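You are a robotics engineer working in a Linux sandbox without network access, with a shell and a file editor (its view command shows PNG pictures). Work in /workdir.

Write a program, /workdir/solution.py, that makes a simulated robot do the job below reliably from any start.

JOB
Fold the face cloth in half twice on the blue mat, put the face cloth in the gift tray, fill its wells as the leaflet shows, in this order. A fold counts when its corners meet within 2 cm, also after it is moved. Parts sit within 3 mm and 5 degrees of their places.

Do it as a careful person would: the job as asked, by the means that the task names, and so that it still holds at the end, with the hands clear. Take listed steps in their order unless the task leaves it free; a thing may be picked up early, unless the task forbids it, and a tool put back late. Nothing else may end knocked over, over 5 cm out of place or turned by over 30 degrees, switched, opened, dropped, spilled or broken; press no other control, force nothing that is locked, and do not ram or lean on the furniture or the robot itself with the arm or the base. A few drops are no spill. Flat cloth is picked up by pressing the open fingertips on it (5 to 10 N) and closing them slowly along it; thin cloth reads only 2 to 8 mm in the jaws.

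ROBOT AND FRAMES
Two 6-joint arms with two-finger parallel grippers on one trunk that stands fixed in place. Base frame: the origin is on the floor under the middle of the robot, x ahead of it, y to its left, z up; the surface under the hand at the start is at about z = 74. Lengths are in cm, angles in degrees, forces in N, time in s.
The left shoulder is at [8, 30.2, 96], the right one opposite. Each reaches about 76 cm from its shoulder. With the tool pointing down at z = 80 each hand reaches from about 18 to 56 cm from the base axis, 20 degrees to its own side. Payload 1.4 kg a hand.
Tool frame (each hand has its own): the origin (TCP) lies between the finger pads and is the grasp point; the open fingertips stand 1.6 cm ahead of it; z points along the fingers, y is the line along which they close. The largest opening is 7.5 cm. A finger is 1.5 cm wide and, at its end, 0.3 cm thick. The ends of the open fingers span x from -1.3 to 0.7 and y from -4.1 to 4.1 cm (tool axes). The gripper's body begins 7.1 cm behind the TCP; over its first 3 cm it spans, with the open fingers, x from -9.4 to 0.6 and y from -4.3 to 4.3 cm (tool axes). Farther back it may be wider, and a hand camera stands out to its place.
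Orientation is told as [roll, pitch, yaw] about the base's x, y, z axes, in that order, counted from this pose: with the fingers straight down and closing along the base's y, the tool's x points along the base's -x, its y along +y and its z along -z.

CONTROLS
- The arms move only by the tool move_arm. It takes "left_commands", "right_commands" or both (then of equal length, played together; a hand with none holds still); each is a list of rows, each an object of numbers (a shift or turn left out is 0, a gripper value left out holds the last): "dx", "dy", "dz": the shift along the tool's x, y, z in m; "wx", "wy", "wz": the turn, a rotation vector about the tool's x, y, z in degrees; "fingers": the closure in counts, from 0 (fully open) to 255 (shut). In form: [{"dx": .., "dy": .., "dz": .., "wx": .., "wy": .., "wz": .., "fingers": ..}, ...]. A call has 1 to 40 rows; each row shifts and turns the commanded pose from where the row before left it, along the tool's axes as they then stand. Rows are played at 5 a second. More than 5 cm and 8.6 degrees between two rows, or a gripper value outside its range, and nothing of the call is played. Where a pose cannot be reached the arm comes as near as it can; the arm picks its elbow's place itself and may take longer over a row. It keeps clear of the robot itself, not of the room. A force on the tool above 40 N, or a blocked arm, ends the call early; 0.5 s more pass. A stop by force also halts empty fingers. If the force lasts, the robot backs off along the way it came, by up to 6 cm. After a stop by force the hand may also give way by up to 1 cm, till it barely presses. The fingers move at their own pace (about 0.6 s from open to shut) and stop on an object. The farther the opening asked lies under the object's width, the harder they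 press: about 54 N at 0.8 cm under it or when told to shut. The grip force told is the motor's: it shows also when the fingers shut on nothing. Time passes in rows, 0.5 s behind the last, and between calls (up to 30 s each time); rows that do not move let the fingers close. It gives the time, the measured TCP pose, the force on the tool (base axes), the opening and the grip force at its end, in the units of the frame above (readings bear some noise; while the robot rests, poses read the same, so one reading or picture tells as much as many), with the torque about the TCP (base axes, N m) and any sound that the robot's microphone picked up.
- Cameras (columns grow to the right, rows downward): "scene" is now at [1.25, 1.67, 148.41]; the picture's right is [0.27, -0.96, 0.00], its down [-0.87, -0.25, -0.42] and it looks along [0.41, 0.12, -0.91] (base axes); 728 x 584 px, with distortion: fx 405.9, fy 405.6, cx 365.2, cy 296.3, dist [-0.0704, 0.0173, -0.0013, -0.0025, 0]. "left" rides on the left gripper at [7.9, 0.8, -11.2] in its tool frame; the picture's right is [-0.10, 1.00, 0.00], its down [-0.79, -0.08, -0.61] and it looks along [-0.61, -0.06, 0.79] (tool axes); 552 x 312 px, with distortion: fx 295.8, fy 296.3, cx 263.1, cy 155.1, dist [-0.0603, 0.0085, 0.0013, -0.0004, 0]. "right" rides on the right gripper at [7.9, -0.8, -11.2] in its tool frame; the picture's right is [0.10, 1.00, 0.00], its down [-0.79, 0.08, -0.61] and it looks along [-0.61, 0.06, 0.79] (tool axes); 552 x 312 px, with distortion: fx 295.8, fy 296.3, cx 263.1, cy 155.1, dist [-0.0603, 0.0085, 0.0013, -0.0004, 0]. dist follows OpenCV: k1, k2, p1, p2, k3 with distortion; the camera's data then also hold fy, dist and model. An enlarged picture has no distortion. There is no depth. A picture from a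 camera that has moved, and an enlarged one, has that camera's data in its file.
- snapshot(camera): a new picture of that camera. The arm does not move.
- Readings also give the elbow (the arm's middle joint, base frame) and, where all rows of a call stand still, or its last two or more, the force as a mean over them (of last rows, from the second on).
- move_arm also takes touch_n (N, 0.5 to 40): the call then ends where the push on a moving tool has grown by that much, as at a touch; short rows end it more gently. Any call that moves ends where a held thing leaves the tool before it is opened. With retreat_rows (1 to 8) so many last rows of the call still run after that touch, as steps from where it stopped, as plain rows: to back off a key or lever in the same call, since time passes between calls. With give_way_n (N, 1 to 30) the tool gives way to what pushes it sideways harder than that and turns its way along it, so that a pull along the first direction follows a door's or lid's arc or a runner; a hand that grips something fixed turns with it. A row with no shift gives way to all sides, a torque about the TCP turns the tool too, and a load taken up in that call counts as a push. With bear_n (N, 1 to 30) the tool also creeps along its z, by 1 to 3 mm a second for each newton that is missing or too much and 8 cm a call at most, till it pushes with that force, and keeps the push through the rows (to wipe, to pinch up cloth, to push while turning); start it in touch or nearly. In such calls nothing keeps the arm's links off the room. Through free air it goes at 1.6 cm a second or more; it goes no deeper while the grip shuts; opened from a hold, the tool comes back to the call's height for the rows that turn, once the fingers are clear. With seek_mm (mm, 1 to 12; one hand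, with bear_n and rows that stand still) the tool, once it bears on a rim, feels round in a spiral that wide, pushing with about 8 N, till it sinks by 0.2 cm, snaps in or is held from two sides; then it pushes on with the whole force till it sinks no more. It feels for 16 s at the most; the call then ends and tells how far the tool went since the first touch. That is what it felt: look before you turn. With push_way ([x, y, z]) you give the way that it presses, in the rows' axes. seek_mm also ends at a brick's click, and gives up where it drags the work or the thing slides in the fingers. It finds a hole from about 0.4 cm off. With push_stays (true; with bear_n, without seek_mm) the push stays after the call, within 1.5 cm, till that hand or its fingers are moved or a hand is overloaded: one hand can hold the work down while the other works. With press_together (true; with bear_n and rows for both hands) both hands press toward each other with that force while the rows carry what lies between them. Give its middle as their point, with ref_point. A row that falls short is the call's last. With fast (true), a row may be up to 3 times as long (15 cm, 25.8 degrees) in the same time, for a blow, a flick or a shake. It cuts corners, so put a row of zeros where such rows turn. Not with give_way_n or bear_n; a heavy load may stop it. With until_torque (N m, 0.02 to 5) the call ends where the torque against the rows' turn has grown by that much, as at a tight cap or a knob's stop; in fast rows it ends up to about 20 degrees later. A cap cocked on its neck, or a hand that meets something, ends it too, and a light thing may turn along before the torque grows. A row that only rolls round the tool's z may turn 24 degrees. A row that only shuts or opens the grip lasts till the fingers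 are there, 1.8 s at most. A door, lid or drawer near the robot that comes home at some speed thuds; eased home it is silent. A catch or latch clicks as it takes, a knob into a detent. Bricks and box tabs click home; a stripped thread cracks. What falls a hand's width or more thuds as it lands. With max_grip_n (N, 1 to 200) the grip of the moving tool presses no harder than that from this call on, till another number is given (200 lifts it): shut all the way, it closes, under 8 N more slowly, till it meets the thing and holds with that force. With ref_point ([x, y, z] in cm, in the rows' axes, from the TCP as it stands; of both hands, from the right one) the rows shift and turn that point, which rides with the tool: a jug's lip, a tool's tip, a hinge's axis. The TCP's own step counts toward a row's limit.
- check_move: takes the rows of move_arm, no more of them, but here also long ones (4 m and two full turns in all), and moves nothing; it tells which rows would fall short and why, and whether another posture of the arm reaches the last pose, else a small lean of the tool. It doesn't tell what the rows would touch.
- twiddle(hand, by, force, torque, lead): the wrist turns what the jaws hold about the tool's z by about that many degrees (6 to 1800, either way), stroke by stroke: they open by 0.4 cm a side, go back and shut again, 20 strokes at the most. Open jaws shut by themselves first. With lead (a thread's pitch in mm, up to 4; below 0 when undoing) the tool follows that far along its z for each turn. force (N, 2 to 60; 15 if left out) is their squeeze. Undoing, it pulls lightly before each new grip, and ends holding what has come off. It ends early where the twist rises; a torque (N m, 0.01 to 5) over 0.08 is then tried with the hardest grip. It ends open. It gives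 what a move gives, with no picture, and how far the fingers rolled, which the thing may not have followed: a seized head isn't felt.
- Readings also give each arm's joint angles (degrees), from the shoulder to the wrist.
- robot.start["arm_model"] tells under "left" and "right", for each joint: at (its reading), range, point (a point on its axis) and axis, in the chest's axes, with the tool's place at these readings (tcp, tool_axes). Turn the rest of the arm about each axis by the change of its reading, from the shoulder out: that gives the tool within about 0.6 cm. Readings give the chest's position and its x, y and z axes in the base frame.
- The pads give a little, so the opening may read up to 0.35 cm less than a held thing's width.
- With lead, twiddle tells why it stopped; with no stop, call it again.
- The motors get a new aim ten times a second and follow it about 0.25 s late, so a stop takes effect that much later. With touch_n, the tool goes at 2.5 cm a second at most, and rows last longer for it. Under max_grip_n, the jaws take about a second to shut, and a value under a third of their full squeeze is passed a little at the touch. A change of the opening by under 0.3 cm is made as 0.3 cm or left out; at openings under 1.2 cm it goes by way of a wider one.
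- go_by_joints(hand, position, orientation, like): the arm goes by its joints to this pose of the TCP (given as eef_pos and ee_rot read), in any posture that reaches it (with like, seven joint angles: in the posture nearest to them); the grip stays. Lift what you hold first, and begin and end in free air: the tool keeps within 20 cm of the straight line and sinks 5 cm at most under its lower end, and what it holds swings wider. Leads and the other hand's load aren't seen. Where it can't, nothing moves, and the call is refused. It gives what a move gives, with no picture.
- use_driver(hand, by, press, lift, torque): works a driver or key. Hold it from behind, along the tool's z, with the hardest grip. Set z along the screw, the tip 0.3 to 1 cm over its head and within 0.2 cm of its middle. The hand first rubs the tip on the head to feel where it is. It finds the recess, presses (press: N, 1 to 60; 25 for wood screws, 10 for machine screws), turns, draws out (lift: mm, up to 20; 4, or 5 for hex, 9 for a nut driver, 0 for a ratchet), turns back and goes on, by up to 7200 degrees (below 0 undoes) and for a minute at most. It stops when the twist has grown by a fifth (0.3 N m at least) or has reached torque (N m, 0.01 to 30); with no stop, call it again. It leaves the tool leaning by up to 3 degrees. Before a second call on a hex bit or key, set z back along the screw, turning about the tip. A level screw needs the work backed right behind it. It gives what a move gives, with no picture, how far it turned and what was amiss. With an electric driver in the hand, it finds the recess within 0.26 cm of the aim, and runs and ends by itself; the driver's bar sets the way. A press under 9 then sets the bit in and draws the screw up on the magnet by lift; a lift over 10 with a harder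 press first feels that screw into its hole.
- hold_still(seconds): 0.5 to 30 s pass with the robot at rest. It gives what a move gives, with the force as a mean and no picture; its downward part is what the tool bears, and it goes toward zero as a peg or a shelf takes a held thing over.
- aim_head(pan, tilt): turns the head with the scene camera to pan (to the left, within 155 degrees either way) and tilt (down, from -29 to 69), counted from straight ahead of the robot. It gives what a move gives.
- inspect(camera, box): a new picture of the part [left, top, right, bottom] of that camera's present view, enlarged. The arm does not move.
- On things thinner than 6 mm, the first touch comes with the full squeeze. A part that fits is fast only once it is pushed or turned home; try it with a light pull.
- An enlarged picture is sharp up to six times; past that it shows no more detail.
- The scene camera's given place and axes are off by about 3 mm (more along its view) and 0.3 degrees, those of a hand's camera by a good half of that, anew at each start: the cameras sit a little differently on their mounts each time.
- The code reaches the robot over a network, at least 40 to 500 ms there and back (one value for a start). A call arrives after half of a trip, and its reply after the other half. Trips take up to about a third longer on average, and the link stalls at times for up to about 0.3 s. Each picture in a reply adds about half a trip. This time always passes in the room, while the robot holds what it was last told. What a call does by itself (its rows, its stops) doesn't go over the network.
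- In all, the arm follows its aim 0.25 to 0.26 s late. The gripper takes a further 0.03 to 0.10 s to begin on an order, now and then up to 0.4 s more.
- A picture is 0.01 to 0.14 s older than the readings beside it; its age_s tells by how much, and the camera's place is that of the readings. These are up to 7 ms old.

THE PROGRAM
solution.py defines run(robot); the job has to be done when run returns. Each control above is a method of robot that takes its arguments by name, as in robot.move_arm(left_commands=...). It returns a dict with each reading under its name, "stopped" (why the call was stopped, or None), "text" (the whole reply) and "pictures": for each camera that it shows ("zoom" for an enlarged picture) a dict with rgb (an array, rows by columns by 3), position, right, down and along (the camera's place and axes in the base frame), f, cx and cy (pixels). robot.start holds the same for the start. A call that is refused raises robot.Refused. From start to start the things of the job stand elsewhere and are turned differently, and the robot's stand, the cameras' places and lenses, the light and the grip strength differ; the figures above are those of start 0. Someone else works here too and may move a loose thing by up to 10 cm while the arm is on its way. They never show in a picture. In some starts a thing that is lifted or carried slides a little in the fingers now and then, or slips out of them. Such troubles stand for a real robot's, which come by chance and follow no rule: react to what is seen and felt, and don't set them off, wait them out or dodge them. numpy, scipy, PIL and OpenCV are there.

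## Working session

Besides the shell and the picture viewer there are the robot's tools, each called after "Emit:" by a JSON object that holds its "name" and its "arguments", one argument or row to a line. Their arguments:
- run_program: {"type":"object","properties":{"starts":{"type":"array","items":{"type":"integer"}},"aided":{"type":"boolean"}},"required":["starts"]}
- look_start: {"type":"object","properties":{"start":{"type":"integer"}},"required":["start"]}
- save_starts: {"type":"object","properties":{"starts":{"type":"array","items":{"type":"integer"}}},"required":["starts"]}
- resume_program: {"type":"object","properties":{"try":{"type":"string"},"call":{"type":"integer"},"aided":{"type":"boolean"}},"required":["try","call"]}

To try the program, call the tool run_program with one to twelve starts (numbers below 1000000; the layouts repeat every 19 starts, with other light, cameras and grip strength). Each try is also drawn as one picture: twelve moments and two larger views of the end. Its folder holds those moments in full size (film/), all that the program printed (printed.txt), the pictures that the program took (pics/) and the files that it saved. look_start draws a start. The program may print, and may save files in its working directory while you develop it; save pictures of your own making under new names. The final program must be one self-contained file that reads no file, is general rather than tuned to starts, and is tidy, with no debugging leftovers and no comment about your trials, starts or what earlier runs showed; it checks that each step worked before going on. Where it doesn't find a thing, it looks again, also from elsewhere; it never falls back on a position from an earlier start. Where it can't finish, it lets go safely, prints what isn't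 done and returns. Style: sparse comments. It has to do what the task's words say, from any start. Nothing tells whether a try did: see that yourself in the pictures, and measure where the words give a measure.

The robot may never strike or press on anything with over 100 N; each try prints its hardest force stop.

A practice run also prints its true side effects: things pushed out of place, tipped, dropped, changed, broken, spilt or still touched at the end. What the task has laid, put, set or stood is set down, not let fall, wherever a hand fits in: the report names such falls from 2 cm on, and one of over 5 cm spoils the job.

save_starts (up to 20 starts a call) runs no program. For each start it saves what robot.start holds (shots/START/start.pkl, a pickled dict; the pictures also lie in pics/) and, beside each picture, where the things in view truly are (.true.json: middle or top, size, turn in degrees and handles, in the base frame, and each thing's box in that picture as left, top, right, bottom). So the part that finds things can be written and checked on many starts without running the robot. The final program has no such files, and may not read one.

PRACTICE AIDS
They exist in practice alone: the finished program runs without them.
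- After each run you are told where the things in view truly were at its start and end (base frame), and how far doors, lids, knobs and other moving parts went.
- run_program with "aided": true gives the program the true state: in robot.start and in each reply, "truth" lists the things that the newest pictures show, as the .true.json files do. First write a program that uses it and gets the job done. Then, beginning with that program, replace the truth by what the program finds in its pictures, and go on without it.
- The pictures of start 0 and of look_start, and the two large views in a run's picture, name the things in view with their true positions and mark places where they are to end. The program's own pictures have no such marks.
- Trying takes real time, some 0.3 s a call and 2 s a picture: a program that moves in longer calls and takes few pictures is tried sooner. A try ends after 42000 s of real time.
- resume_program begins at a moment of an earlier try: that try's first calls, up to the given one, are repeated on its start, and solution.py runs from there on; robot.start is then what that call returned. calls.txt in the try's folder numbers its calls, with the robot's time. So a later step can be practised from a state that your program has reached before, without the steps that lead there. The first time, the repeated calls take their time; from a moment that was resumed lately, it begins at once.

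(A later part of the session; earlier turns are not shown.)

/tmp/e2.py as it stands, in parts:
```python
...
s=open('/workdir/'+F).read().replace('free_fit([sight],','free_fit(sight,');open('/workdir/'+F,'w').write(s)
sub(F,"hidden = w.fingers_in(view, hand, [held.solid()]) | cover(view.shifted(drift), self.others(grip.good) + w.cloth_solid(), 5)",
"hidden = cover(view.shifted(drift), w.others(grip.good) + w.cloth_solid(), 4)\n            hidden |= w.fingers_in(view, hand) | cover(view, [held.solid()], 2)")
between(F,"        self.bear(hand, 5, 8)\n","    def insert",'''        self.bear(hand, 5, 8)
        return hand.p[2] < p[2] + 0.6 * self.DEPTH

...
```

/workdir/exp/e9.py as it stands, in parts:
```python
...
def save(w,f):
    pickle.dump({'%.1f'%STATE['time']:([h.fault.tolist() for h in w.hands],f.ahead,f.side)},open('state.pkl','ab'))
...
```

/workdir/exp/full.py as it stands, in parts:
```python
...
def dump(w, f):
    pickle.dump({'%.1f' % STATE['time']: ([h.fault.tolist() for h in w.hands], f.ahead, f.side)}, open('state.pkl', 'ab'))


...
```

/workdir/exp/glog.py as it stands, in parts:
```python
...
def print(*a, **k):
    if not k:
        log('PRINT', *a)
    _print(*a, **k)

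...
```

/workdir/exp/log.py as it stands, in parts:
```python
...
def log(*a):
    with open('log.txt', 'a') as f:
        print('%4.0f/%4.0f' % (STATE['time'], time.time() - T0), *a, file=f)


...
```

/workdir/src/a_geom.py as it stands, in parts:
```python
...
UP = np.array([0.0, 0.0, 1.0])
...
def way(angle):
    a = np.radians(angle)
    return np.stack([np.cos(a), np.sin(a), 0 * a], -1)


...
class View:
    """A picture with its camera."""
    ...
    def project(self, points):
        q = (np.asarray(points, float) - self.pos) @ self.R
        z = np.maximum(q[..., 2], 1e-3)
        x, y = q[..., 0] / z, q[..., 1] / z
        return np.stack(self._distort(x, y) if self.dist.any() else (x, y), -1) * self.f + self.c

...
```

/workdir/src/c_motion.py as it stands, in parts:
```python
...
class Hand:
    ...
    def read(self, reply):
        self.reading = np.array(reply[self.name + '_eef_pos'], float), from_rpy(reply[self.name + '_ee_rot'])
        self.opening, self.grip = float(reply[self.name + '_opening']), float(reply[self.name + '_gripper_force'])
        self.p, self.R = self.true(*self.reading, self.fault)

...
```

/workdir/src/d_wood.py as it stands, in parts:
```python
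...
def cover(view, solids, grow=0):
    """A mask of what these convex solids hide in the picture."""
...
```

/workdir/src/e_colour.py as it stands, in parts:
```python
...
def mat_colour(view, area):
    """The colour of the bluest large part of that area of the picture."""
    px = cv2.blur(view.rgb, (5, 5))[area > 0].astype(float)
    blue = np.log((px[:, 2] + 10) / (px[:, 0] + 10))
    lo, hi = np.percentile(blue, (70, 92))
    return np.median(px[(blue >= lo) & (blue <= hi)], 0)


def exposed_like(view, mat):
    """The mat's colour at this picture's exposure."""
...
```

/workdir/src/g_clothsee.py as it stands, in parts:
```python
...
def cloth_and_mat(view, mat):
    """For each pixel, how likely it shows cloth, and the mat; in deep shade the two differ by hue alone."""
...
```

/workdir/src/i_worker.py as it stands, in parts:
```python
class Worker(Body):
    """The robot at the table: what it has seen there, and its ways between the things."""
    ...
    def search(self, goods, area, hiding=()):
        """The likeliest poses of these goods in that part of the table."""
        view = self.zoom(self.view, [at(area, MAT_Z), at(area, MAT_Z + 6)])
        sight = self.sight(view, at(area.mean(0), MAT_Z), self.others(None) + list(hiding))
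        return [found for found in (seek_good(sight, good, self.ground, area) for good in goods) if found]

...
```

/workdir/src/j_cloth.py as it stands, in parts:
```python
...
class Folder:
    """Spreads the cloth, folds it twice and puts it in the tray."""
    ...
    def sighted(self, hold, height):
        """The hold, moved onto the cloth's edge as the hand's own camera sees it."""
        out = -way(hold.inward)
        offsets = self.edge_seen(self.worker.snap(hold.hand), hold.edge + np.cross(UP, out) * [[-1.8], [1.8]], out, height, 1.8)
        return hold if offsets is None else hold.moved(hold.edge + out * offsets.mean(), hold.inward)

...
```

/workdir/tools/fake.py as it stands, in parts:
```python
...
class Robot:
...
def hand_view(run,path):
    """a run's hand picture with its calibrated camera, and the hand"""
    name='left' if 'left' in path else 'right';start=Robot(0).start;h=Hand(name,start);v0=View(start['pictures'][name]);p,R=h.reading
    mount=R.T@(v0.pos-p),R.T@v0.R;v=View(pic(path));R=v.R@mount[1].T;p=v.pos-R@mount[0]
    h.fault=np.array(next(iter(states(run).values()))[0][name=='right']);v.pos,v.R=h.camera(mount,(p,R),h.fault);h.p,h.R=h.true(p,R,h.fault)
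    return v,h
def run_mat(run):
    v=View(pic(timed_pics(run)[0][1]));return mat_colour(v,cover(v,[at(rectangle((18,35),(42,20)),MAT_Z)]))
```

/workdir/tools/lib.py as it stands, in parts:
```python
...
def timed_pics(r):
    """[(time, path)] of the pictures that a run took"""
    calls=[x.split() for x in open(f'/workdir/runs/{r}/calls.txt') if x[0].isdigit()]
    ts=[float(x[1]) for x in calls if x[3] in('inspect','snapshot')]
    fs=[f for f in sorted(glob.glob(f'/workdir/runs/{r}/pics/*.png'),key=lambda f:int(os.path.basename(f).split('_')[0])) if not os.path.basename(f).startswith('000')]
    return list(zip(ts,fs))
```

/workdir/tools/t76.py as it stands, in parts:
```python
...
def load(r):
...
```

```bash
cd /workdir && cat tools/t76.py | head -60; cat tools/t77.py | head -40; grep -h "== to_tray" data/r033_*/log.txt | cut -c1-250; cat src/h_room.py
```

```text
"""corner offsets (a, b) relative to corner 1 on the mat after fold 2 and in the tray after letting go; tuning"""
import sys,re,pickle,glob,numpy as np
np.set_printoptions(precision=2,suppress=True,linewidth=200)
def load(r):
    L=open(r+'/log.txt').read().split('\n')
    st={}
    with open(r+'/state.pkl','rb') as f:
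        while True:
            try: st.update(pickle.load(f))
            except EOFError: break
    _,ahead,side=list(st.values())[0]
    C=lambda l:np.array(eval(re.search(r'\[\[.*\]\]',l)[0]))
    i=[k for k,l in enumerate(L) if '== fold_twice' in l][0];j=[k for k,l in enumerate(L) if '== to_tray' in l][0]
    a=np.radians(ahead);M=np.array([[np.cos(a),np.sin(a)],[side*np.sin(a),-side*np.cos(a)]])
    c0=C([l for l in L if '== fold_once' in l][0]);u=c0[:,:2]@M.T;order=np.lexsort((c0[:,2],u[:,1]<u[:,1].mean()));order=order[[0,1,3,2]]
    one=c0[order][:,:2]@M.T
    mat=C(L[i])[order][:,:2]@M.T
    rows=[l for l in L[i:j] if re.search(r' \d+r .*\[\[',l)]
    k=[n for n,l in enumerate(rows) if re.search(r' [78]r .* o[4567]\.\d\d',l) and 'bear_n' not in l][-1]
    # heading of the lay-down from the hand's motion
    P=lambda l:np.array(re.search(r'[lr]\[([-\d. ]+)\] e',l)[1].split(),float)
    m=[l for l in L[i:j+1] if '## laid' in l]
    if m:
        d={int(a):(float(b),float(c)) for a,b,c in re.findall(r'(\d)\((\S+) (\S+) \S+\)',m[0])}
        tray=np.array([d[o] for o in order])*[1,-side]
    else:
        v=P(rows[k-5])[:2]-P(rows[k-1])[:2];an=np.arctan2(v[1],v[0])
        tray=C(rows[k+1])[order][:,:2]@np.array([[np.cos(an),np.sin(an)],[side*np.sin(an),-side*np.cos(an)]]).T
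    return np.r_[one[1]-one[0],one[2]-one[3]],mat-mat[0],tray-tray[0]
def mx(c): return np.linalg.norm(c[...,:,None,:]-c[...,None,:,:],axis=-1).max((-1,-2))
if __name__=='__main__':
    D={}
    for r in sorted(sum((glob.glob('/workdir/data/r%s_*'%n) for n in sys.argv[1:]),[])):
        try: D[r[-7:]]=load(r)
        except Exception as e: print(r,repr(e));continue
        o,m,t=D[r[-7:]];print(r[-7:],'one',o,'mat',m[1:].ravel().round(1),'%.1f'%mx(m),'d',(t-m)[1:].ravel().round(1),'%.1f'%mx(t))
    last=[k for k in D if k[:3]==sys.argv[-1]]
    mats=np.array([D[k][1] for k in last]);ds=np.array([v[2]-v[1] for v in D.values()])
    print('mat',mats.mean(0)[1:].ravel(),mats.std(0)[1:].ravel());print('d',ds.mean(0)[1:].ravel(),ds.std(0)[1:].ravel())
    def sh(s): return np.array([[0,0],[s[0],s[2]],[s[1]+s[3],s[4]-s[2]],[s[3],s[4]]])
    rng=np.random.default_rng(0);noise=rng.normal(0,0.12,(len(mats),len(ds),4,2))
    def cost(s):
        m=mats[:,None]+sh(s)+noise;v=np.maximum(mx(m),mx(m+ds[None]))
        return (1/(1+np.exp(-(v-1.9)/0.12))).mean(),(v>2).mean(),np.median(v)
    from scipy.optimize import minimize
    print('now',cost(np.zeros(5)));r=minimize(lambda s:cost(s)[0],np.zeros(5),method='Powell');print('static lead, moving lead, aside, end shift, end run',r.x,cost(r.x))
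"""state in the fingers before the release against the transfer's shift"""
import sys,glob,subprocess,re
sys.path.insert(0,'/workdir/tools')
from t76 import *
rows=[]
for r in sorted(sum((glob.glob('data/r%s_*'%n) for n in sys.argv[1:]),[])):
    o,m,t=load(r);L=subprocess.run(['python3','tools/t71.py',r],capture_output=True,text=True).stdout.split('\n')
    k=[n for n,l in enumerate(L) if re.search(r'^ [78]r .* o[4567]\.\d\d',l)][-1]
    p=[n for n,l in enumerate(L) if l.startswith('10r')][0]
    g=lambda l:np.array(re.findall(r'\((\S+) (\S+) (\S+)\)',l),float)
    a,b,c=g(L[k-1]),g(L[k]),g(L[p+3])
    lean=re.search(r'lean (\S+)',[l for l in L if 'sighted' in l][-1])[1]
    rows.append(((t-m)[1:,0].mean(),r[-7:],L[k][4],lean,'o'+re.search(r' o(\S+)',L[k-1])[1],'pinch b%.1f'%g(L[p])[0,1],'hand z%.1f'%a[0,2],'c1-hand',(a[1]-a[0]).round(1),'z',a[1:,2],'held a',c[2:,0],'spring %.1f'%(b[1,0]-a[1,0]),'d',(t-m)[1:].mean(0).round(1)))
for r in sorted(rows): print(*r[1:])
 262/1076 == to_tray [[28.6,-19.1,76.5],[28.7,-19.6,74.8],[28.7,-19.6,75.3],[28.6,-19.6,76.0]] o0.24 t77.8 1 1-0(0.1 -0.5) 2-1(0.0 0.0) 3-0(-0.0 -0.5) 3-2(-0.1 0.0) max 0.5
 306/1188 == to_tray [[18.5,-8.1,76.2],[18.4,-7.4,74.8],[19.4,-9.1,75.0],[18.6,-8.9,75.3]] o0.23 t78.2 1 1-0(-0.0 0.7) 2-1(0.8 -1.8) 3-0(0.0 -0.8) 3-2(-0.8 0.3) max 2.0
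 296/1194 == to_tray [[20.1,-28.8,77.3],[20.6,-28.8,74.8],[21.4,-29.3,75.3],[20.7,-29.2,75.4]] o0.24 t77.6 1 1-0(0.5 -0.1) 2-1(0.7 -0.6) 3-0(0.5 -0.5) 3-2(-0.7 0.2) max 1.4
 296/1217 == to_tray [[22.5,-15.0,76.1],[24.8,-15.7,74.8],[22.7,-15.9,74.8],[22.8,-15.9,75.6]] o0.24 t77.9 1 1-0(2.3 -0.5) 2-1(-2.1 -0.3) 3-0(0.4 -0.9) 3-2(0.1 0.0) max 2.4
 303/1303 == to_tray [[19.8,-26.0,77.1],[20.6,-26.8,74.8],[21.3,-27.5,75.1],[20.5,-27.3,75.6]] o0.25 t77.7 1 1-0(0.9 -0.6) 2-1(0.8 -0.6) 3-0(0.9 -1.1) 3-2(-0.8 0.0) max 2.1
 326/1323 == to_tray [[23.1,-30.6,76.9],[23.5,-31.0,74.8],[24.5,-31.0,75.3],[23.9,-31.0,75.8]] o0.25 t77.5 1 1-0(0.4 -0.4) 2-1(1.0 -0.0) 3-0(0.8 -0.4) 3-2(-0.6 0.0) max 1.5
 257/1072 == to_tray [[29.7,-5.8,76.3],[29.9,-5.1,74.8],[29.9,-7.2,75.2],[29.4,-6.8,75.4]] o0.24 t78.4 1 1-0(-0.0 0.7) 2-1(0.6 -2.0) 3-0(0.0 -1.0) 3-2(-0.6 0.2) max 2.1
 391/1685 == to_tray [[27.6,-8.1,76.5],[27.6,-8.2,74.8],[27.9,-9.3,75.2],[27.8,-9.6,75.8]] o0.25 t78.2 1 1-0(-0.0 -0.1) 2-1(0.2 -1.1) 3-0(0.1 -1.5) 3-2(-0.1 -0.3) max 1.5
 288/1190 == to_tray [[19.2,-27.8,75.8],[20.3,-28.6,74.8],[21.2,-28.7,75.2],[19.7,-28.6,75.8]] o0.26 t77.6 1 1-0(1.1 -0.8) 2-1(0.9 -0.1) 3-0(0.5 -0.8) 3-2(-1.5 0.1) max 2.2
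 321/1278 == to_tray [[20.8,-13.5,75.7],[21.2,-14.6,74.8],[21.8,-15.1,75.2],[20.7,-14.9,75.0]] o0.24 t77.8 1 1-0(0.4 -1.1) 2-1(0.6 -0.5) 3-0(-0.0 -1.4) 3-2(-1.1 0.2) max 1.9
 248/1010 == to_tray [[32.2,-6.9,74.8],[32.8,-6.6,76.5],[33.7,-6.3,75.5],[33.2,-7.0,75.1]] o0.27 t77.6 -1 1-0(-0.3 0.6) 2-1(-0.2 0.9) 3-0(0.2 1.0) 3-2(0.7 -0.6) max 1.6
 260/1065 == to_tray [[18.5,-16.4,76.1],[18.4,-17.4,74.8],[19.1,-17.8,75.3],[18.3,-17.5,75.3]] o0.25 t77.9 1 1-0(0.1 -1.0) 2-1(0.8 -0.2) 3-0(0.1 -1.1) 3-2(-0.8 0.1) max 1.5


FINGERTIP = np.array([-0.1, 0.0, 1.6])
STAND = at(rectangle((20, 42), (-3.5, 0)), 89.5)
CAMERA = np.array([7.9, 0.0, -11.2])
# Along a finger: z, the least and the greatest x, and the thickness.
FINGER = np.array([[-7.2, -9.0, 0.7, 2.6], [-4.3, -7.0, 0.7, 2.6], [-1.2, -2.6, 0.5, 0.8], [1.65, -0.6, 0.35, 0.35]])


def finger_solids(opening):
    """The two fingers and the gripper's body in tool axes, each as the corners of a convex solid."""
    finger = np.vstack([grid((low, high), (opening / 2, opening / 2 + thick), [z]) for z, low, high, thick in FINGER])
    return [finger, finger * [1, -1, 1], grid((-9.4, 0.8), (-4.4, 4.4), (-6.3, -8.0))]


def finger_points(opening):
    levels = np.array([1.65, 0.8, 0, -1.2, -2.3, -3.3, -4.3, -5.7, -7.2])
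    slices = zip(levels, *(np.interp(levels, FINGER[:, 0], FINGER[:, k]) for k in (1, 2, 3)))
    finger = np.vstack([grid(np.linspace(low, high, 2 + int((high - low) / 1.6)), (opening / 2, opening / 2 + thick), [z])
                        for z, low, high, thick in slices])
    return np.vstack([finger, finger * [1, -1, 1]])


def hand_balls():
    """The rest of the hand as rows of x, y, z and radius."""
    body = grid(np.linspace(-8.2, -0.6, 5), np.linspace(-3.1, 3.1, 4), [-8.3], [1.6])
    return np.vstack([body, [[-4.4, 0, -12.5, 5.0], [-4.4, 0, -16.6, 4.5], [4.0, 0, -12.5, 2.0], [8.0, 0, -11.8, 2.4]]])


def outline_round(points):
    flat = np.asarray(points, np.float32)[:, :2].copy()
    return cv2.approxPolyDP(cv2.convexHull(flat), 0.08, True)[:, 0].astype(float)


class Room:
    """What stands on and round the table, as upright prisms."""
    BALLS = hand_balls()

    def __init__(self):
        self.prisms = {}
        self.put('stand', [STAND])

    def put(self, name, solids):
        self.prisms[name] = [(outline_round(solid), solid[:, 2].max()) for solid in solids]

    def gap(self, points, radii=0.0, but=(), far=4.0):
        """How far, up to far, each set of points or balls is from the nearest thing."""
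        gaps, radii = np.full(points.shape[:-1], far), np.broadcast_to(radii, points.shape[:-1])
        for name, prisms in self.prisms.items():
            for outline, top in prisms if name not in but else ():
                reach = (radii + far)[..., None]
                near = ((points < at(outline.max(0), top) + reach) & (points > at(outline.min(0), 0) - reach)).all(-1)
                apart = np.maximum(outside_by(outline, points[near]), points[near][:, 2] - top) - radii[near]
                gaps[near] = np.minimum(gaps[near], apart)
        return gaps.min(-1)

    def clearance(self, hand, p, R, opening, but=(), load=None):
        """The gap between the arm, with the tool at each of these poses, and the things."""
        def placed(points):
            return points @ R.swapaxes(-1, -2) + p[..., None, :]
        _, _, elbow, knuckle, _, _ = hand.kin.chain(p, R)[1]
        arm = np.stack([knuckle, 0.75 * knuckle + 0.25 * elbow, 0.5 * (knuckle + elbow)], -2)
        balls = np.concatenate([placed(self.BALLS[:, :3]), arm], -2)
        radii = np.r_[self.BALLS[:, 3], 5.0, 4.5, 4.5]
        fingers = finger_points(opening)
        gaps = [self.gap(balls, radii, but) - 0.4, self.gap(placed(fingers), 0.0, but),
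                (balls[..., 2] - radii).min(-1) - MAT_Z - 0.4, placed(fingers[fingers[:, 2] < -3])[..., 2].min(-1) - MAT_Z]
        return np.min(gaps + ([] if load is None else [self.gap(placed(load), 0.0, but), placed(load)[..., 2].min(-1) - MAT_Z]), 0)

    def ease(self, hand, p, R, opening, but=(), load=None):
        """The lesser of that gap and the room left in the joints, at six degrees to the cm."""
        ease = np.atleast_1d(hand.margin(p, R) / 6)
        p, R, fit = p.reshape(-1, 3), R.reshape(-1, 3, 3), ease.reshape(-1)
        reached = np.nonzero(fit > 0)[0]
        for some in np.array_split(reached, 1 + len(reached) // 500) if len(reached) else ():
            fit[some] = np.minimum(fit[some], self.clearance(hand, p[some], R[some], opening, but, load))
        return fit.reshape(ease.shape)
```

```bash
cd /workdir && ls -t tools | head -20; ls -t exp | head; ls -t /tmp/*.png /tmp/*.py 2>/dev/null | head -10; grep -n "sighted\|onto_end\|== fold" data/r034_190/log.txt data/r034_208/log.txt | cut -c1-160; ls runs/034_190* | head -20; ls runs/034_190*/pics | tail -50 | tr '\n' ' '
```

```text
t78.py
dry2.txt
t77.py
t76.py
t75.py
t74.py
dry1.txt
t73.py
t72.py
t71.py
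t70.py
t69.py
t68.py
t67.py
t66.py
t65.py
t64.py
t63.py
t62.py
t61.py
e15.py
e14.py
full.py
glog.py
e13.py
e12.py
e11.py
_r.py
r3.py
e10.py
/tmp/s.png
/tmp/e.py
/tmp/v.png
/tmp/dry1.py
/tmp/v.py
/tmp/v2.png
/tmp/x.py
/tmp/a.py
/tmp/e2.py
/tmp/e1.py
data/r034_190/log.txt:36:  90/ 222     sighted right -0.38 [45.4 14.  74. ] 111 lean 38
data/r034_190/log.txt:47: 106/ 350     sighted left 0.16 [53.3 32.2 74. ] -174 lean 10
data/r034_190/log.txt:75: 148/ 718 == fold_once [[32.6,36.8,74.3],[30.6,9.1,74.6],[31.5,8.1,75.8],[31.9,35.9,75.7]] o0.52 t75.8 1 2-1(1.0 -0.9) 3-0(-0.6 -0.9) m
data/r034_190/log.txt:87: 158/ 744     sighted left none [35.7 36.2 74. ] -94 lean 0
data/r034_190/log.txt:100: 176/ 820     onto_end -1.02
data/r034_190/log.txt:108: 190/ 888 == fold_twice [[31.2,7.3,75.8],[30.4,9.9,74.4],[31.0,9.0,74.8],[30.5,6.6,75.1]] o0.28 t76.9 1 1-0(-1.0 2.5) 2-1(0.7 -0.9) 3-
data/r034_190/log.txt:117: 204/ 921     sighted left 0.35 [29.7 11.2 74. ] -3 lean 0
data/r034_190/log.txt:139: 233/1133     sighted left -0.28 [28.7 12.4 74. ] -3 lean 0
data/r034_190/log.txt:162: 263/1498     sighted left -0.46 [26.7 11.8 74. ] -3 lean 0
data/r034_190/log.txt:184: 293/1844     sighted left -0.41 [26.6 12.  74. ] -3 lean 0
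data/r034_208/log.txt:35:  80/ 198     sighted right -0.22 [47.5  0.2 74. ] 127 lean 20
data/r034_208/log.txt:46:  97/ 382     sighted left none [49.8 18.6 74. ] -173 lean 20
data/r034_208/log.txt:79: 149/ 769 == fold_once [[27.0,31.0,74.3],[25.0,3.4,74.4],[26.0,2.5,75.9],[26.3,29.9,75.6]] o0.52 t75.9 1 2-1(1.0 -0.8) 3-0(-0.6 -1.1) m
data/r034_208/log.txt:91: 157/ 792     sighted left 0.48 [31.3 30.6 74. ] -94 lean 0
data/r034_208/log.txt:104: 172/ 847     sighted left none [31.4 31.1 74. ] -94 lean 0
data/r034_208/log.txt:119: 192/ 968     sighted left none [31.4 31.1 74. ] -94 lean 0
data/r034_208/log.txt:131: 207/1066     onto_end -0.07
data/r034_208/log.txt:139: 222/1143 == fold_twice [[25.5,8.0,76.8],[24.1,7.5,74.4],[24.6,6.6,75.1],[24.9,6.1,77.7]] o0.24 t78.9 1 1-0(-1.4 -0.6) 2-1(0.6 -0.9) 3
data/r034_208/log.txt:148: 263/1285     sighted left 0.08 [25.3  7.  74. ] 3 lean 0
data/r034_208/log.txt:171: 293/1675     sighted left 0.04 [23.2  6.3 74. ] 3 lean 0
data/r034_208/log.txt:193: 322/1955     sighted left 0.54 [22.   4.6 74. ] 3 lean 0
data/r034_208/log.txt:214: 348/2153     sighted left -0.43 [24.   6.4 74. ] 3 lean 0ls: cannot access 'runs/034_190*': No such file or directory
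ls: cannot access 'runs/034_190*/pics': No such file or directory
```

```bash
cd /workdir && ls -d runs/034* | head -14; d=$(ls -d runs/034*190*); ls $d/pics | grep png | tr '\n' ' '; cat /tmp/e.py | head -40; sed -n 76,108p data/r034_190/log.txt | cut -c1-220
```

```text
runs/034_start190
runs/034_start191
runs/034_start193
runs/034_start194
runs/034_start197
runs/034_start198
runs/034_start199
runs/034_start201
runs/034_start204
runs/034_start206
runs/034_start207
runs/034_start208
000_left.png 000_right.png 000_scene.png 004_scene.png 005_scene.png 006_zoom.png 007_scene.png 008_zoom.png 009_zoom.png 013_left.png 016_left.png 018_left.png 021_zoom.png 024_right.png 026_right.png 029_right.png 031_zoom.png 032_zoom.png 034_zoom.png 035_zoom.png 036_scene.png 037_zoom.png 045_scene.png 046_zoom.png 047_scene.png 048_zoom.png 049_right.png 060_left.png 073_zoom.png 074_scene.png 075_zoom.png 077_zoom.png 082_zoom.png 088_scene.png 089_zoom.png 090_zoom.png 091_zoom.png 092_scene.png 093_zoom.png 096_scene.png 097_zoom.png 098_left.png 110_left.png 120_scene.png 121_zoom.png 122_zoom.png 123_zoom.png 124_scene.png 125_zoom.png 126_scene.png 129_left.png 147_scene.png 150_left.png 169_scene.png 172_left.png 190_scene.png 193_left.png 210_scene.png 212_scene.png 213_zoom.png import sys; sys.path.insert(0,'/workdir/tools')
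from ed import *
between('src/j_cloth.py',"    def knock_up(","    def to_tray(","")
sub('src/j_cloth.py',"""        with suppress(Mishap):
            self.unpinch(over)
            self.knock_up(over, middle)
""","""        with suppress(Mishap):
            self.unpinch(over)
""")
sub('src/j_cloth.py',"STRIPE, EVEN_GRIP, SPRING_BACK, KNOCK = 10.7, (0.55, 0.78), 2.0, 4.2","STRIPE, EVEN_GRIP, SPRING_BACK = 10.7, (0.55, 0.78), 2.0")
sub('src/j_cloth.py',"np.array([-0.25, 0.65]), 0.85","np.array([-0.4, 0.45]), 0.9")
 148/ 719     wood Tray [42.2 -8.5  4.6] 0.93
 148/ 721     wood Board [39.9 57.2 86.5] 0.82
 148/ 724 > quad
 148/ 730 < quad [[29.6  8.6] [42.9  8.3] [44.6 35.6] [31.5 36.4]]
 154/ 732    1r  l[-8.4 59.5 99. ] e[ 1 -2  0] Fz0 o4.86 [[32.6,36.8,74.3],[30.6,9.1,74.6],[31.5,8.1,75.8],[31.9,35.9,75.7]] o0.52 t75.8
 158/ 738    18r  l[35.4 35.  80.3] e[-2  3  5] Fz1 o4.86 [[32.6,36.8,74.3],[30.6,9.1,74.6],[31.5,8.1,75.8],[31.9,35.9,75.7]] o0.52 t75.8
 158/ 738 > unmoved
 158/ 740 < unmoved True
 158/ 740 > tray_moved
 158/ 742     wood Tray [42.2 -8.5  4.6] 0.93
 158/ 742 < tray_moved False
 158/ 744     sighted left none [35.7 36.2 74. ] -94 lean 0
 158/ 744 > pinch
 160/ 746    1r  l[35.3 34.9 77.5] e[-3  2  3] Fz2 o4.86 [[32.6,36.8,74.3],[30.6,9.1,74.6],[31.5,8.1,75.8],[31.9,35.9,75.7]] o0.52 t75.8
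 161/ 747    1r  l[35.5 34.8 77. ] e[ 0  0 -1] Fz2 o4.86 [[32.6,36.8,74.3],[30.6,9.1,74.6],[31.5,8.1,75.8],[31.9,35.9,75.7]] o0.52 t75.8
 162/ 749    1r  l[35.7 34.8 77.1] e[ 2  0 -1] Fz1 o4.86 [[32.6,36.8,74.3],[30.6,9.1,74.6],[31.5,8.1,75.8],[31.9,35.9,75.7]] o0.52 t75.8
 163/ 750    1r  l[35.5 34.7 77.1] e[ 0  0 -1] Fz-1 o4.86 [[32.6,36.8,74.3],[30.6,9.1,74.6],[31.5,8.1,75.8],[31.9,35.9,75.7]] o0.52 t75.8
 165/ 757    7r bear_n  l[35.6 34.7 76.5] e[0 0 0] Fz2 o4.86 [[32.6,36.8,74.3],[30.6,9.1,74.6],[31.5,8.1,75.8],[31.9,35.9,75.7]] o0.52 t75.8
 167/ 767    7r bear_n  l[35.6 34.7 75.6] e[0 0 0] Fz11 o4.86 [[32.6,36.8,74.3],[30.6,9.1,74.6],[31.5,8.1,75.8],[31.9,35.9,75.6]] o0.52 t75.8
 170/ 785    10r max_grip_n bear_n  l[35.4 33.  75.6] e[0 0 0] Fz13 o0.73 [[33.3,35.5,74.8],[30.5,9.9,74.6],[31.3,9.0,75.8],[32.6,35.1,76.0]] o0.48 t76.6
 171/ 791    1r  l[35.3 32.4 76.7] e[-1 -6 -4] Fz-2 o0.70 [[33.2,34.7,75.3],[30.5,9.9,74.6],[31.3,8.9,75.8],[32.6,34.4,76.7]] o0.47 t77.4
 171/ 791 < pinch True
 173/ 799    4r  l[35.2 28.5 79.6] e[ 0 -7 -3] Fz-0 o0.70 [[32.8,30.5,78.2],[30.5,9.9,74.6],[31.3,8.9,75.8],[32.1,30.0,79.7]] o0.39 t80.3
 176/ 817    11r  l[34.8 14.3 82.2] e[ 2 -6  2] Fz-1 o0.66 [[32.1,16.5,80.9],[30.5,9.9,74.6],[31.3,8.9,75.8],[31.7,15.7,82.4]] o0.24 t82.6
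 176/ 820     onto_end -1.02
 178/ 834    4r  l[34.6 12.5 79.9] e[ 1 -6  4] Fz-1 o0.66 [[31.9,14.7,78.7],[30.5,9.9,74.6],[31.2,8.9,75.6],[31.5,13.8,80.2]] o0.24 t80.5
 179/ 842    1r  l[34.5 12.9 79.3] e[ 0 -2 -1] Fz1 o0.66 [[31.6,15.0,78.0],[30.5,9.9,74.6],[31.1,8.9,75.4],[31.3,14.1,79.5]] o0.24 t79.8
 180/ 849    1r  l[34.5 13.  79.4] e[ 0 -1 -1] Fz1 o0.66 [[31.6,15.2,78.0],[30.5,9.9,74.6],[31.1,8.9,75.4],[31.4,14.4,79.6]] o0.24 t79.8
 181/ 856    1r  l[34.4 12.9 78.5] e[-1  2  0] Fz1 o0.66 [[31.4,14.9,77.0],[30.5,9.9,74.5],[31.1,8.9,75.3],[31.2,14.1,78.6]] o0.24 t78.9
 182/ 863    1r  l[34.3 13.  78.4] e[-2  3  0] Fz-0 o4.27 [[31.3,13.8,77.5],[30.5,9.9,74.5],[31.0,8.9,75.3],[30.6,9.6,79.6]] o0.24 t79.8
 185/ 877    12r  l[33.9  6.  83.8] e[-1  1 -3] Fz-1 o4.27 [[31.2,7.3,75.8],[30.4,9.9,74.4],[31.0,9.0,74.8],[30.5,6.6,75.1]] o0.28 t76.9
 190/ 886    24r  l[-8.5 59.5 99.2] e[ 0 -2  2] Fz-2 o4.27 [[31.2,7.3,75.8],[30.4,9.9,74.4],[31.0,9.0,74.8],[30.5,6.6,75.1]] o0.28 t76.9
 190/ 888 == fold_twice [[31.2,7.3,75.8],[30.4,9.9,74.4],[31.0,9.0,74.8],[30.5,6.6,75.1]] o0.28 t76.9 1 1-0(-1.0 2.5) 2-1(0.7 -0.9) 3-0(-0.7 -0.7) 3-2(-0.3 -2.4) max 3.3
```

```bash
cd /workdir && ls runs/034_start208/pics | grep left.png | tr '\n' ' '; python3 -c "
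from PIL import Image
import glob
fs=['runs/034_start190/pics/098_left.png']+sorted(glob.glob('runs/034_start208/pics/*_left.png'))[4:9]
print(fs)
W=Image.new('RGB',(552*2,312*3))
for i,f in enumerate(fs[:6]): W.paste(Image.open(f),((i%2)*552,(i//2)*312))
W.save('/tmp/v.png')"; cat runs/034_start190/pics/098_left.json
```

```text
000_left.png 013_left.png 016_left.png 018_left.png 057_left.png 100_left.png 111_left.png 125_left.png 136_left.png 176_left.png 198_left.png 218_left.png 237_left.png ['runs/034_start190/pics/098_left.png', 'runs/034_start208/pics/057_left.png', 'runs/034_start208/pics/100_left.png', 'runs/034_start208/pics/111_left.png', 'runs/034_start208/pics/125_left.png', 'runs/034_start208/pics/136_left.png']
{"position": [28.76, 35.86, 91.88], "right": [0.1367, 0.9897, -0.042], "down": [0.7872, -0.0829, 0.6111], "along": [0.6014, -0.1166, -0.7905], "f": 295.8, "cx": 263.1, "cy": 155.1, "fy": 296.3, "dist": [-0.0603, 0.0085, 0.0013, -0.0004, 0], "model": "radial", "age_s": 0.037}
```

View /tmp/v.png

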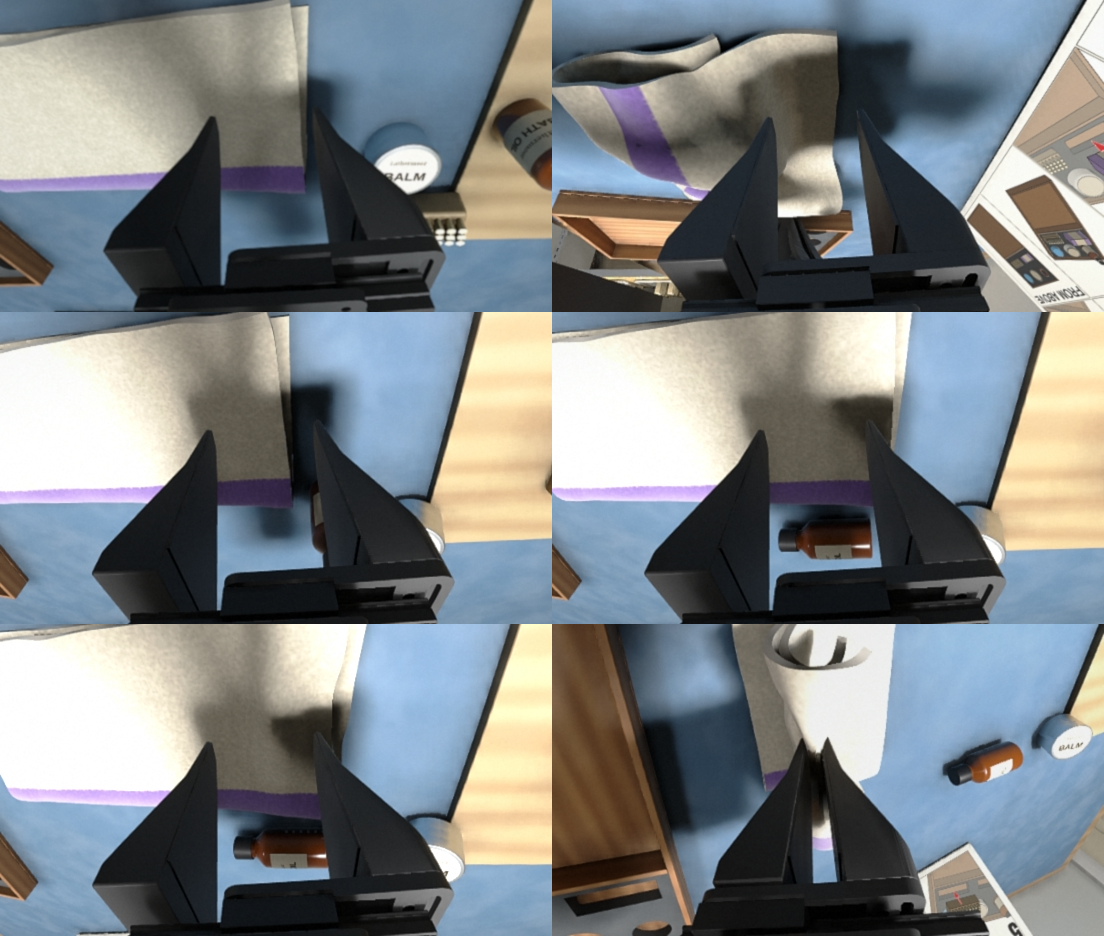

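```bash
cd /workdir && grep -l "edge_seen\|edge_offsets" tools/*.py; cat $(grep -l "edge_seen" tools/*.py | tail -1); head -5 runs/034_start190/calls.txt; sed -n 96,100p runs/034_start190/calls.txt | cut -c1-200; ls -d runs/* | cut -c1-8 | uniq -c
```

```text
tools/t21.py
tools/t23.py
tools/t56.py
tools/t57.py
tools/t75.py
"""what predicts the landing of the second fold"""
exec(open('/workdir/tools/fake.py').read())
import re
np.set_printoptions(precision=2,suppress=True,linewidth=200)
rows=[]
for r in sys.argv[1:]:
  try:
    L=open(f'/workdir/runs/{r}/log.txt').read().split('\n')
    i=[k for k,l in enumerate(L) if '== fold_once' in l][0];j=[k for k,l in enumerate(L) if '== fold_twice' in l][0];L=L[i:j+1]
    _,ahead,side=list(states(r).values())[1]
    quad=np.array([[float(x) for x in re.findall(r'-?\d+\.\d*',l.split('quad')[1])] for l in L if '< quad' in l][-1]).reshape(4,2)
    corner=quad[[0,3]][::side][0];out=way(ahead-90*side)
    C=lambda l:np.array(eval(re.search(r'\[\[.*\]\]',l)[0]))
    c0=C(L[0]);u=c0[:,:2]@out[:2];order=np.lexsort((c0[:,2],u<u.mean()))[[0,1,3,2]];E=C(L[-1])[order,:2]@out[:2]
    land0,land3=E[3]-E[0],E[2]-E[1]
    k=max(k for k,l in enumerate(L) if '> pinch' in l);ops=[float(re.search(r' o(\S+)',l)[1]) for l in L[k:] if ' e[' in l];ops=[o for o in ops if o<2]
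    w=Worker(Robot(0));w.mat=run_mat(r);f=Folder(w);P=timed_pics(r);got=[]
    for l in L:
        if '< shortfall' in l:
            t=float(l.split('/')[0]);v,h=hand_view(r,min((p for p in P if 'left' in p[1] or 'right' in p[1]),key=lambda p:abs(p[0]-t))[1])
            ends=at(corner,MAT_Z)+way(ahead)*[[0.5],[11]]
            e=f.edge_seen(v,ends,out,1.2,2.0);c=f.edge_seen(v,ends-out*f.FOLDED_LENGTH,-out,1.6,3.0)
            got.append((float(l.split()[-1]),(h.p+h.R@FINGERTIP-at(corner,0))@out,e,c))
    for s,hp,e,c in got:
        d=hp-got[-1][1];print(r[-3:],'o %.2f %.2f %.2f'%(ops[0],ops[1],ops[-1]),'s %5.2f hand %5.2f'%(s,hp),'e',e,'c',c,'land %.1f %.1f'%(land0+d,land3+d),'u2 %.1f'%(E[1]-E[0]))
        if e is not None and c is not None: rows.append([s,hp,*e,*c,land0+d,land3+d,ops[1],len(got),E[1]-E[0]])
  except Exception as x: print(r,repr(x))
pickle.dump(rows,open('/workdir/data/land.pkl','wb'))
1 5.1 s move_arm
2 6.4 s aim_head
3 6.7 s snapshot
4 7.4 s snapshot
5 8.5 s inspect
96 180.6 s move_arm
97 181.7 s move_arm
98 184.8 s move_arm
99 190.3 s move_arm
100 190.6 s snapshot
      1 runs/002
      1 runs/003
      1 runs/004
      1 runs/005
      1 runs/006
      1 runs/007
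      1 runs/008
      1 runs/009
      1 runs/010
     10 runs/011
      9 runs/012
      6 runs/013
      6 runs/014
      6 runs/015
      6 runs/016
      1 runs/017
      1 runs/018
      6 runs/019
      1 runs/020
      1 runs/021
      1 runs/022
      1 runs/023
      2 runs/024
      1 runs/025
      6 runs/026
      6 runs/027
     12 runs/028
      6 runs/029
      6 runs/030
      6 runs/031
     12 runs/032
     12 runs/033
     12 runs/034
```

```bash
cd /workdir && cat tools/fake.py; cat tools/keep.sh; df -h /workdir | tail -1; ls runs/032_start152/pics | wc -l; ls runs/031*/pics | wc -l
```

```text
"""Offline stand-in: a Worker filled from a saved survey, with no robot behind it."""
import sys; sys.path.insert(0,'/workdir/tools')
exec(open('/workdir/tools/t9.py').read().split("if __name__")[0])
load('b_kin','c_motion','g_clothsee','h_room','i_worker','j_cloth','k_pack')
class Robot:
    class Refused(Exception): pass
    def __init__(s,n): s.start=pickle.load(open(f'/workdir/shots/{n}/start.pkl','rb'));s.rows=0;s.calls=0
    def aim_head(s,**k): pass
    def move_arm(s,left_commands=None,right_commands=None,**k):
        s.calls+=1;s.rows+=len(left_commands or right_commands);out={'stopped':None}
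        for r in (left_commands or [])+(right_commands or []):
            assert np.linalg.norm([r.get(k,0) for k in('dx','dy','dz')])<.05 and np.linalg.norm([r.get(k,0) for k in('wx','wy','wz')])<8.6,r
        for h in s.w.hands: out.update({h.name+'_eef_pos':h.order[0],h.name+'_ee_rot':to_rpy(h.order[1]),h.name+'_gripper_force':20,h.name+'_opening':max(h.width,.4)})
        return out
def worker(n):
    d=pickle.load(open(f'/workdir/data/survey{n}.pkl','rb'));r=Robot(n);w=r.w=Worker(r);w.d=d
    w.snap=lambda h=None:asview(d['scene'],View);w.park();w.find_mat()
    w.note_tray(Tray(d['wood'][0]));w.board=Board(d['wood'][1]);w.room.put('board',[w.board.box()]);w.ground=Ground(w.board,w.tray,False)
    F=pickle.load(open('/workdir/data/found%d.pkl'%n,'rb'))
    for g in w.goods: w.place(Found(g,*F[g.name][:3]))
    w.zoom=lambda *a:asview(d['face cloth'],View)
    return w
def states(run):
    out={}
    with open(f'/workdir/runs/{run}/state.pkl','rb') as f:
        while True:
            try: out.update(pickle.load(f))
            except EOFError: return out
def hand_view(run,path):
    """a run's hand picture with its calibrated camera, and the hand"""
    name='left' if 'left' in path else 'right';start=Robot(0).start;h=Hand(name,start);v0=View(start['pictures'][name]);p,R=h.reading
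    mount=R.T@(v0.pos-p),R.T@v0.R;v=View(pic(path));R=v.R@mount[1].T;p=v.pos-R@mount[0]
    h.fault=np.array(next(iter(states(run).values()))[0][name=='right']);v.pos,v.R=h.camera(mount,(p,R),h.fault);h.p,h.R=h.true(p,R,h.fault)
    return v,h
def run_mat(run):
    v=View(pic(timed_pics(run)[0][1]));return mat_colour(v,cover(v,[at(rectangle((18,35),(42,20)),MAT_Z)]))
#!/bin/bash
# keep.sh RUN: copy logs and pkls
cd /workdir; for d in runs/$1_start*; do n=${d##*start}; mkdir -p data/r$1_$n; cp $d/log.txt $d/*.pkl data/r$1_$n/ 2>/dev/null; done
/dev/vda        252G  7.7G   74G  10% /
132
1929
```

```bash
cd /workdir && cat > tools/t79.py <<'EOF'
"""test set of sighted pictures"""
exec(open('/workdir/tools/fake.py').read())
import re,glob,json
S=[]
for d in sorted(sum((glob.glob('/workdir/runs/%s_*'%n) for n in sys.argv[1:]),[])):
    r=d.split('/')[-1];L=open(d+'/log.txt').read().split('\n');P=timed_pics(r);mat=run_mat(r);stage=0;cl=None
    for l in L:
        if '== fold_once' in l: stage=1
        if '== fold_twice' in l: stage=2
        m=re.search(r'(\[\[.*\]\]) o',l)
        if m: cl=np.array(eval(m[1]))
        m=re.search(r'sighted (\w+) (\S+) \[(.*)\] (\S+) lean (\S+)',l)
        if m:
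            t=float(l.split('/')[0]);path=min((p for p in P if m[1] in p[1]),key=lambda p:abs(p[0]-t))[1]
            v,h=hand_view(r,path);inward=float(m[4]);off=None if m[2]=='none' else float(m[2])
            edge=np.array(m[3].split(),float)+way(inward)*(off or 0)
            S.append(dict(run=r,path=path,stage=stage,view=v.__dict__,edge=edge,inward=inward,off=off,mat=mat,lean=m[5],cloth=cl,p=h.p,R=h.R))
pickle.dump(S,open('/workdir/data/sighted.pkl','wb'));print(len(S),[(s['run'],s['stage'],s['path'][-12:]) for s in S if s['off'] is None])
EOF
grep -n "def timed_pics" -A8 tools/t9.py tools/*.py | head -12; python3 tools/t79.py 032 033 034
```

```text
tools/lib.py:21:def timed_pics(r):
tools/lib.py-22-    """[(time, path)] of the pictures that a run took"""
tools/lib.py-23-    calls=[x.split() for x in open(f'/workdir/runs/{r}/calls.txt') if x[0].isdigit()]
tools/lib.py-24-    ts=[float(x[1]) for x in calls if x[3] in('inspect','snapshot')]
tools/lib.py-25-    fs=[f for f in sorted(glob.glob(f'/workdir/runs/{r}/pics/*.png'),key=lambda f:int(os.path.basename(f).split('_')[0])) if not os.path.basename(f).startswith('000')]
tools/lib.py-26-    return list(zip(ts,fs))
208 [('033_start177', 0, '061_left.png'), ('034_start190', 1, '098_left.png'), ('034_start194', 1, '132_left.png'), ('034_start208', 0, '057_left.png'), ('034_start208', 1, '111_left.png'), ('034_start208', 1, '125_left.png')]
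```

```bash
cd /workdir && cat > tools/t80.py <<'EOF'
"""edge_seen on the test set"""
exec(open('/workdir/tools/fake.py').read())
from PIL import Image
np.set_printoptions(precision=2,suppress=True,linewidth=200)
S=pickle.load(open('/workdir/data/sighted.pkl','rb'));w=Worker(Robot(0));f=Folder(w);ims=[]
for s in S:
    if s['off'] is not None: continue
    v=View.__new__(View);v.__dict__=s['view'];w.mat=s['mat'];out=-way(s['inward']);span=1.8
    ends=s['edge']+np.cross(UP,out)*[[-1.8],[1.8]]
    beside = cover(v, [np.vstack([ends + out * run for run in (span - 2.3, span + 1)])])
    mat=mat_colour(v,beside);c,m=cloth_and_mat(v,mat);print(s['run'],mat,w.mat,exposed_like(v,mat))
    a=v.rgb.copy();b=np.dstack([c,0*c,m])*255
    for im in (a,b):
        cv2.polylines(im,[v.project(np.array([ends[0]-out*span,ends[1]-out*span,ends[1]+out*span,ends[0]+out*span])+UP*0.5).round().astype(np.int32)],True,(0,255,0))
    ims.append(np.hstack([a[:,100:450],b[:,100:450]]).astype(np.uint8))
Image.fromarray(np.vstack([np.hstack(ims[i:i+2]) for i in (0,2,4)])).save('/tmp/v.png')
EOF
python3 tools/t80.py
```

```text
033_start177 [34. 47. 61.] [128. 162. 201.] [44.   60.82 78.94]
034_start190 [31. 44. 54.] [119. 149. 173.] [ 58.    82.32 101.03]
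034_start194 [39. 52. 58.] [140. 166. 183.] [61.   81.33 90.72]
034_start208 [33. 44. 54.] [165. 198. 237.] [52.   69.33 85.09]
034_start208 [249. 240. 219.] [165. 198. 237.] [181.   174.46 159.19]
034_start208 [224.  229.5 226. ] [165. 198. 237.] [61.   62.5  61.54]
```

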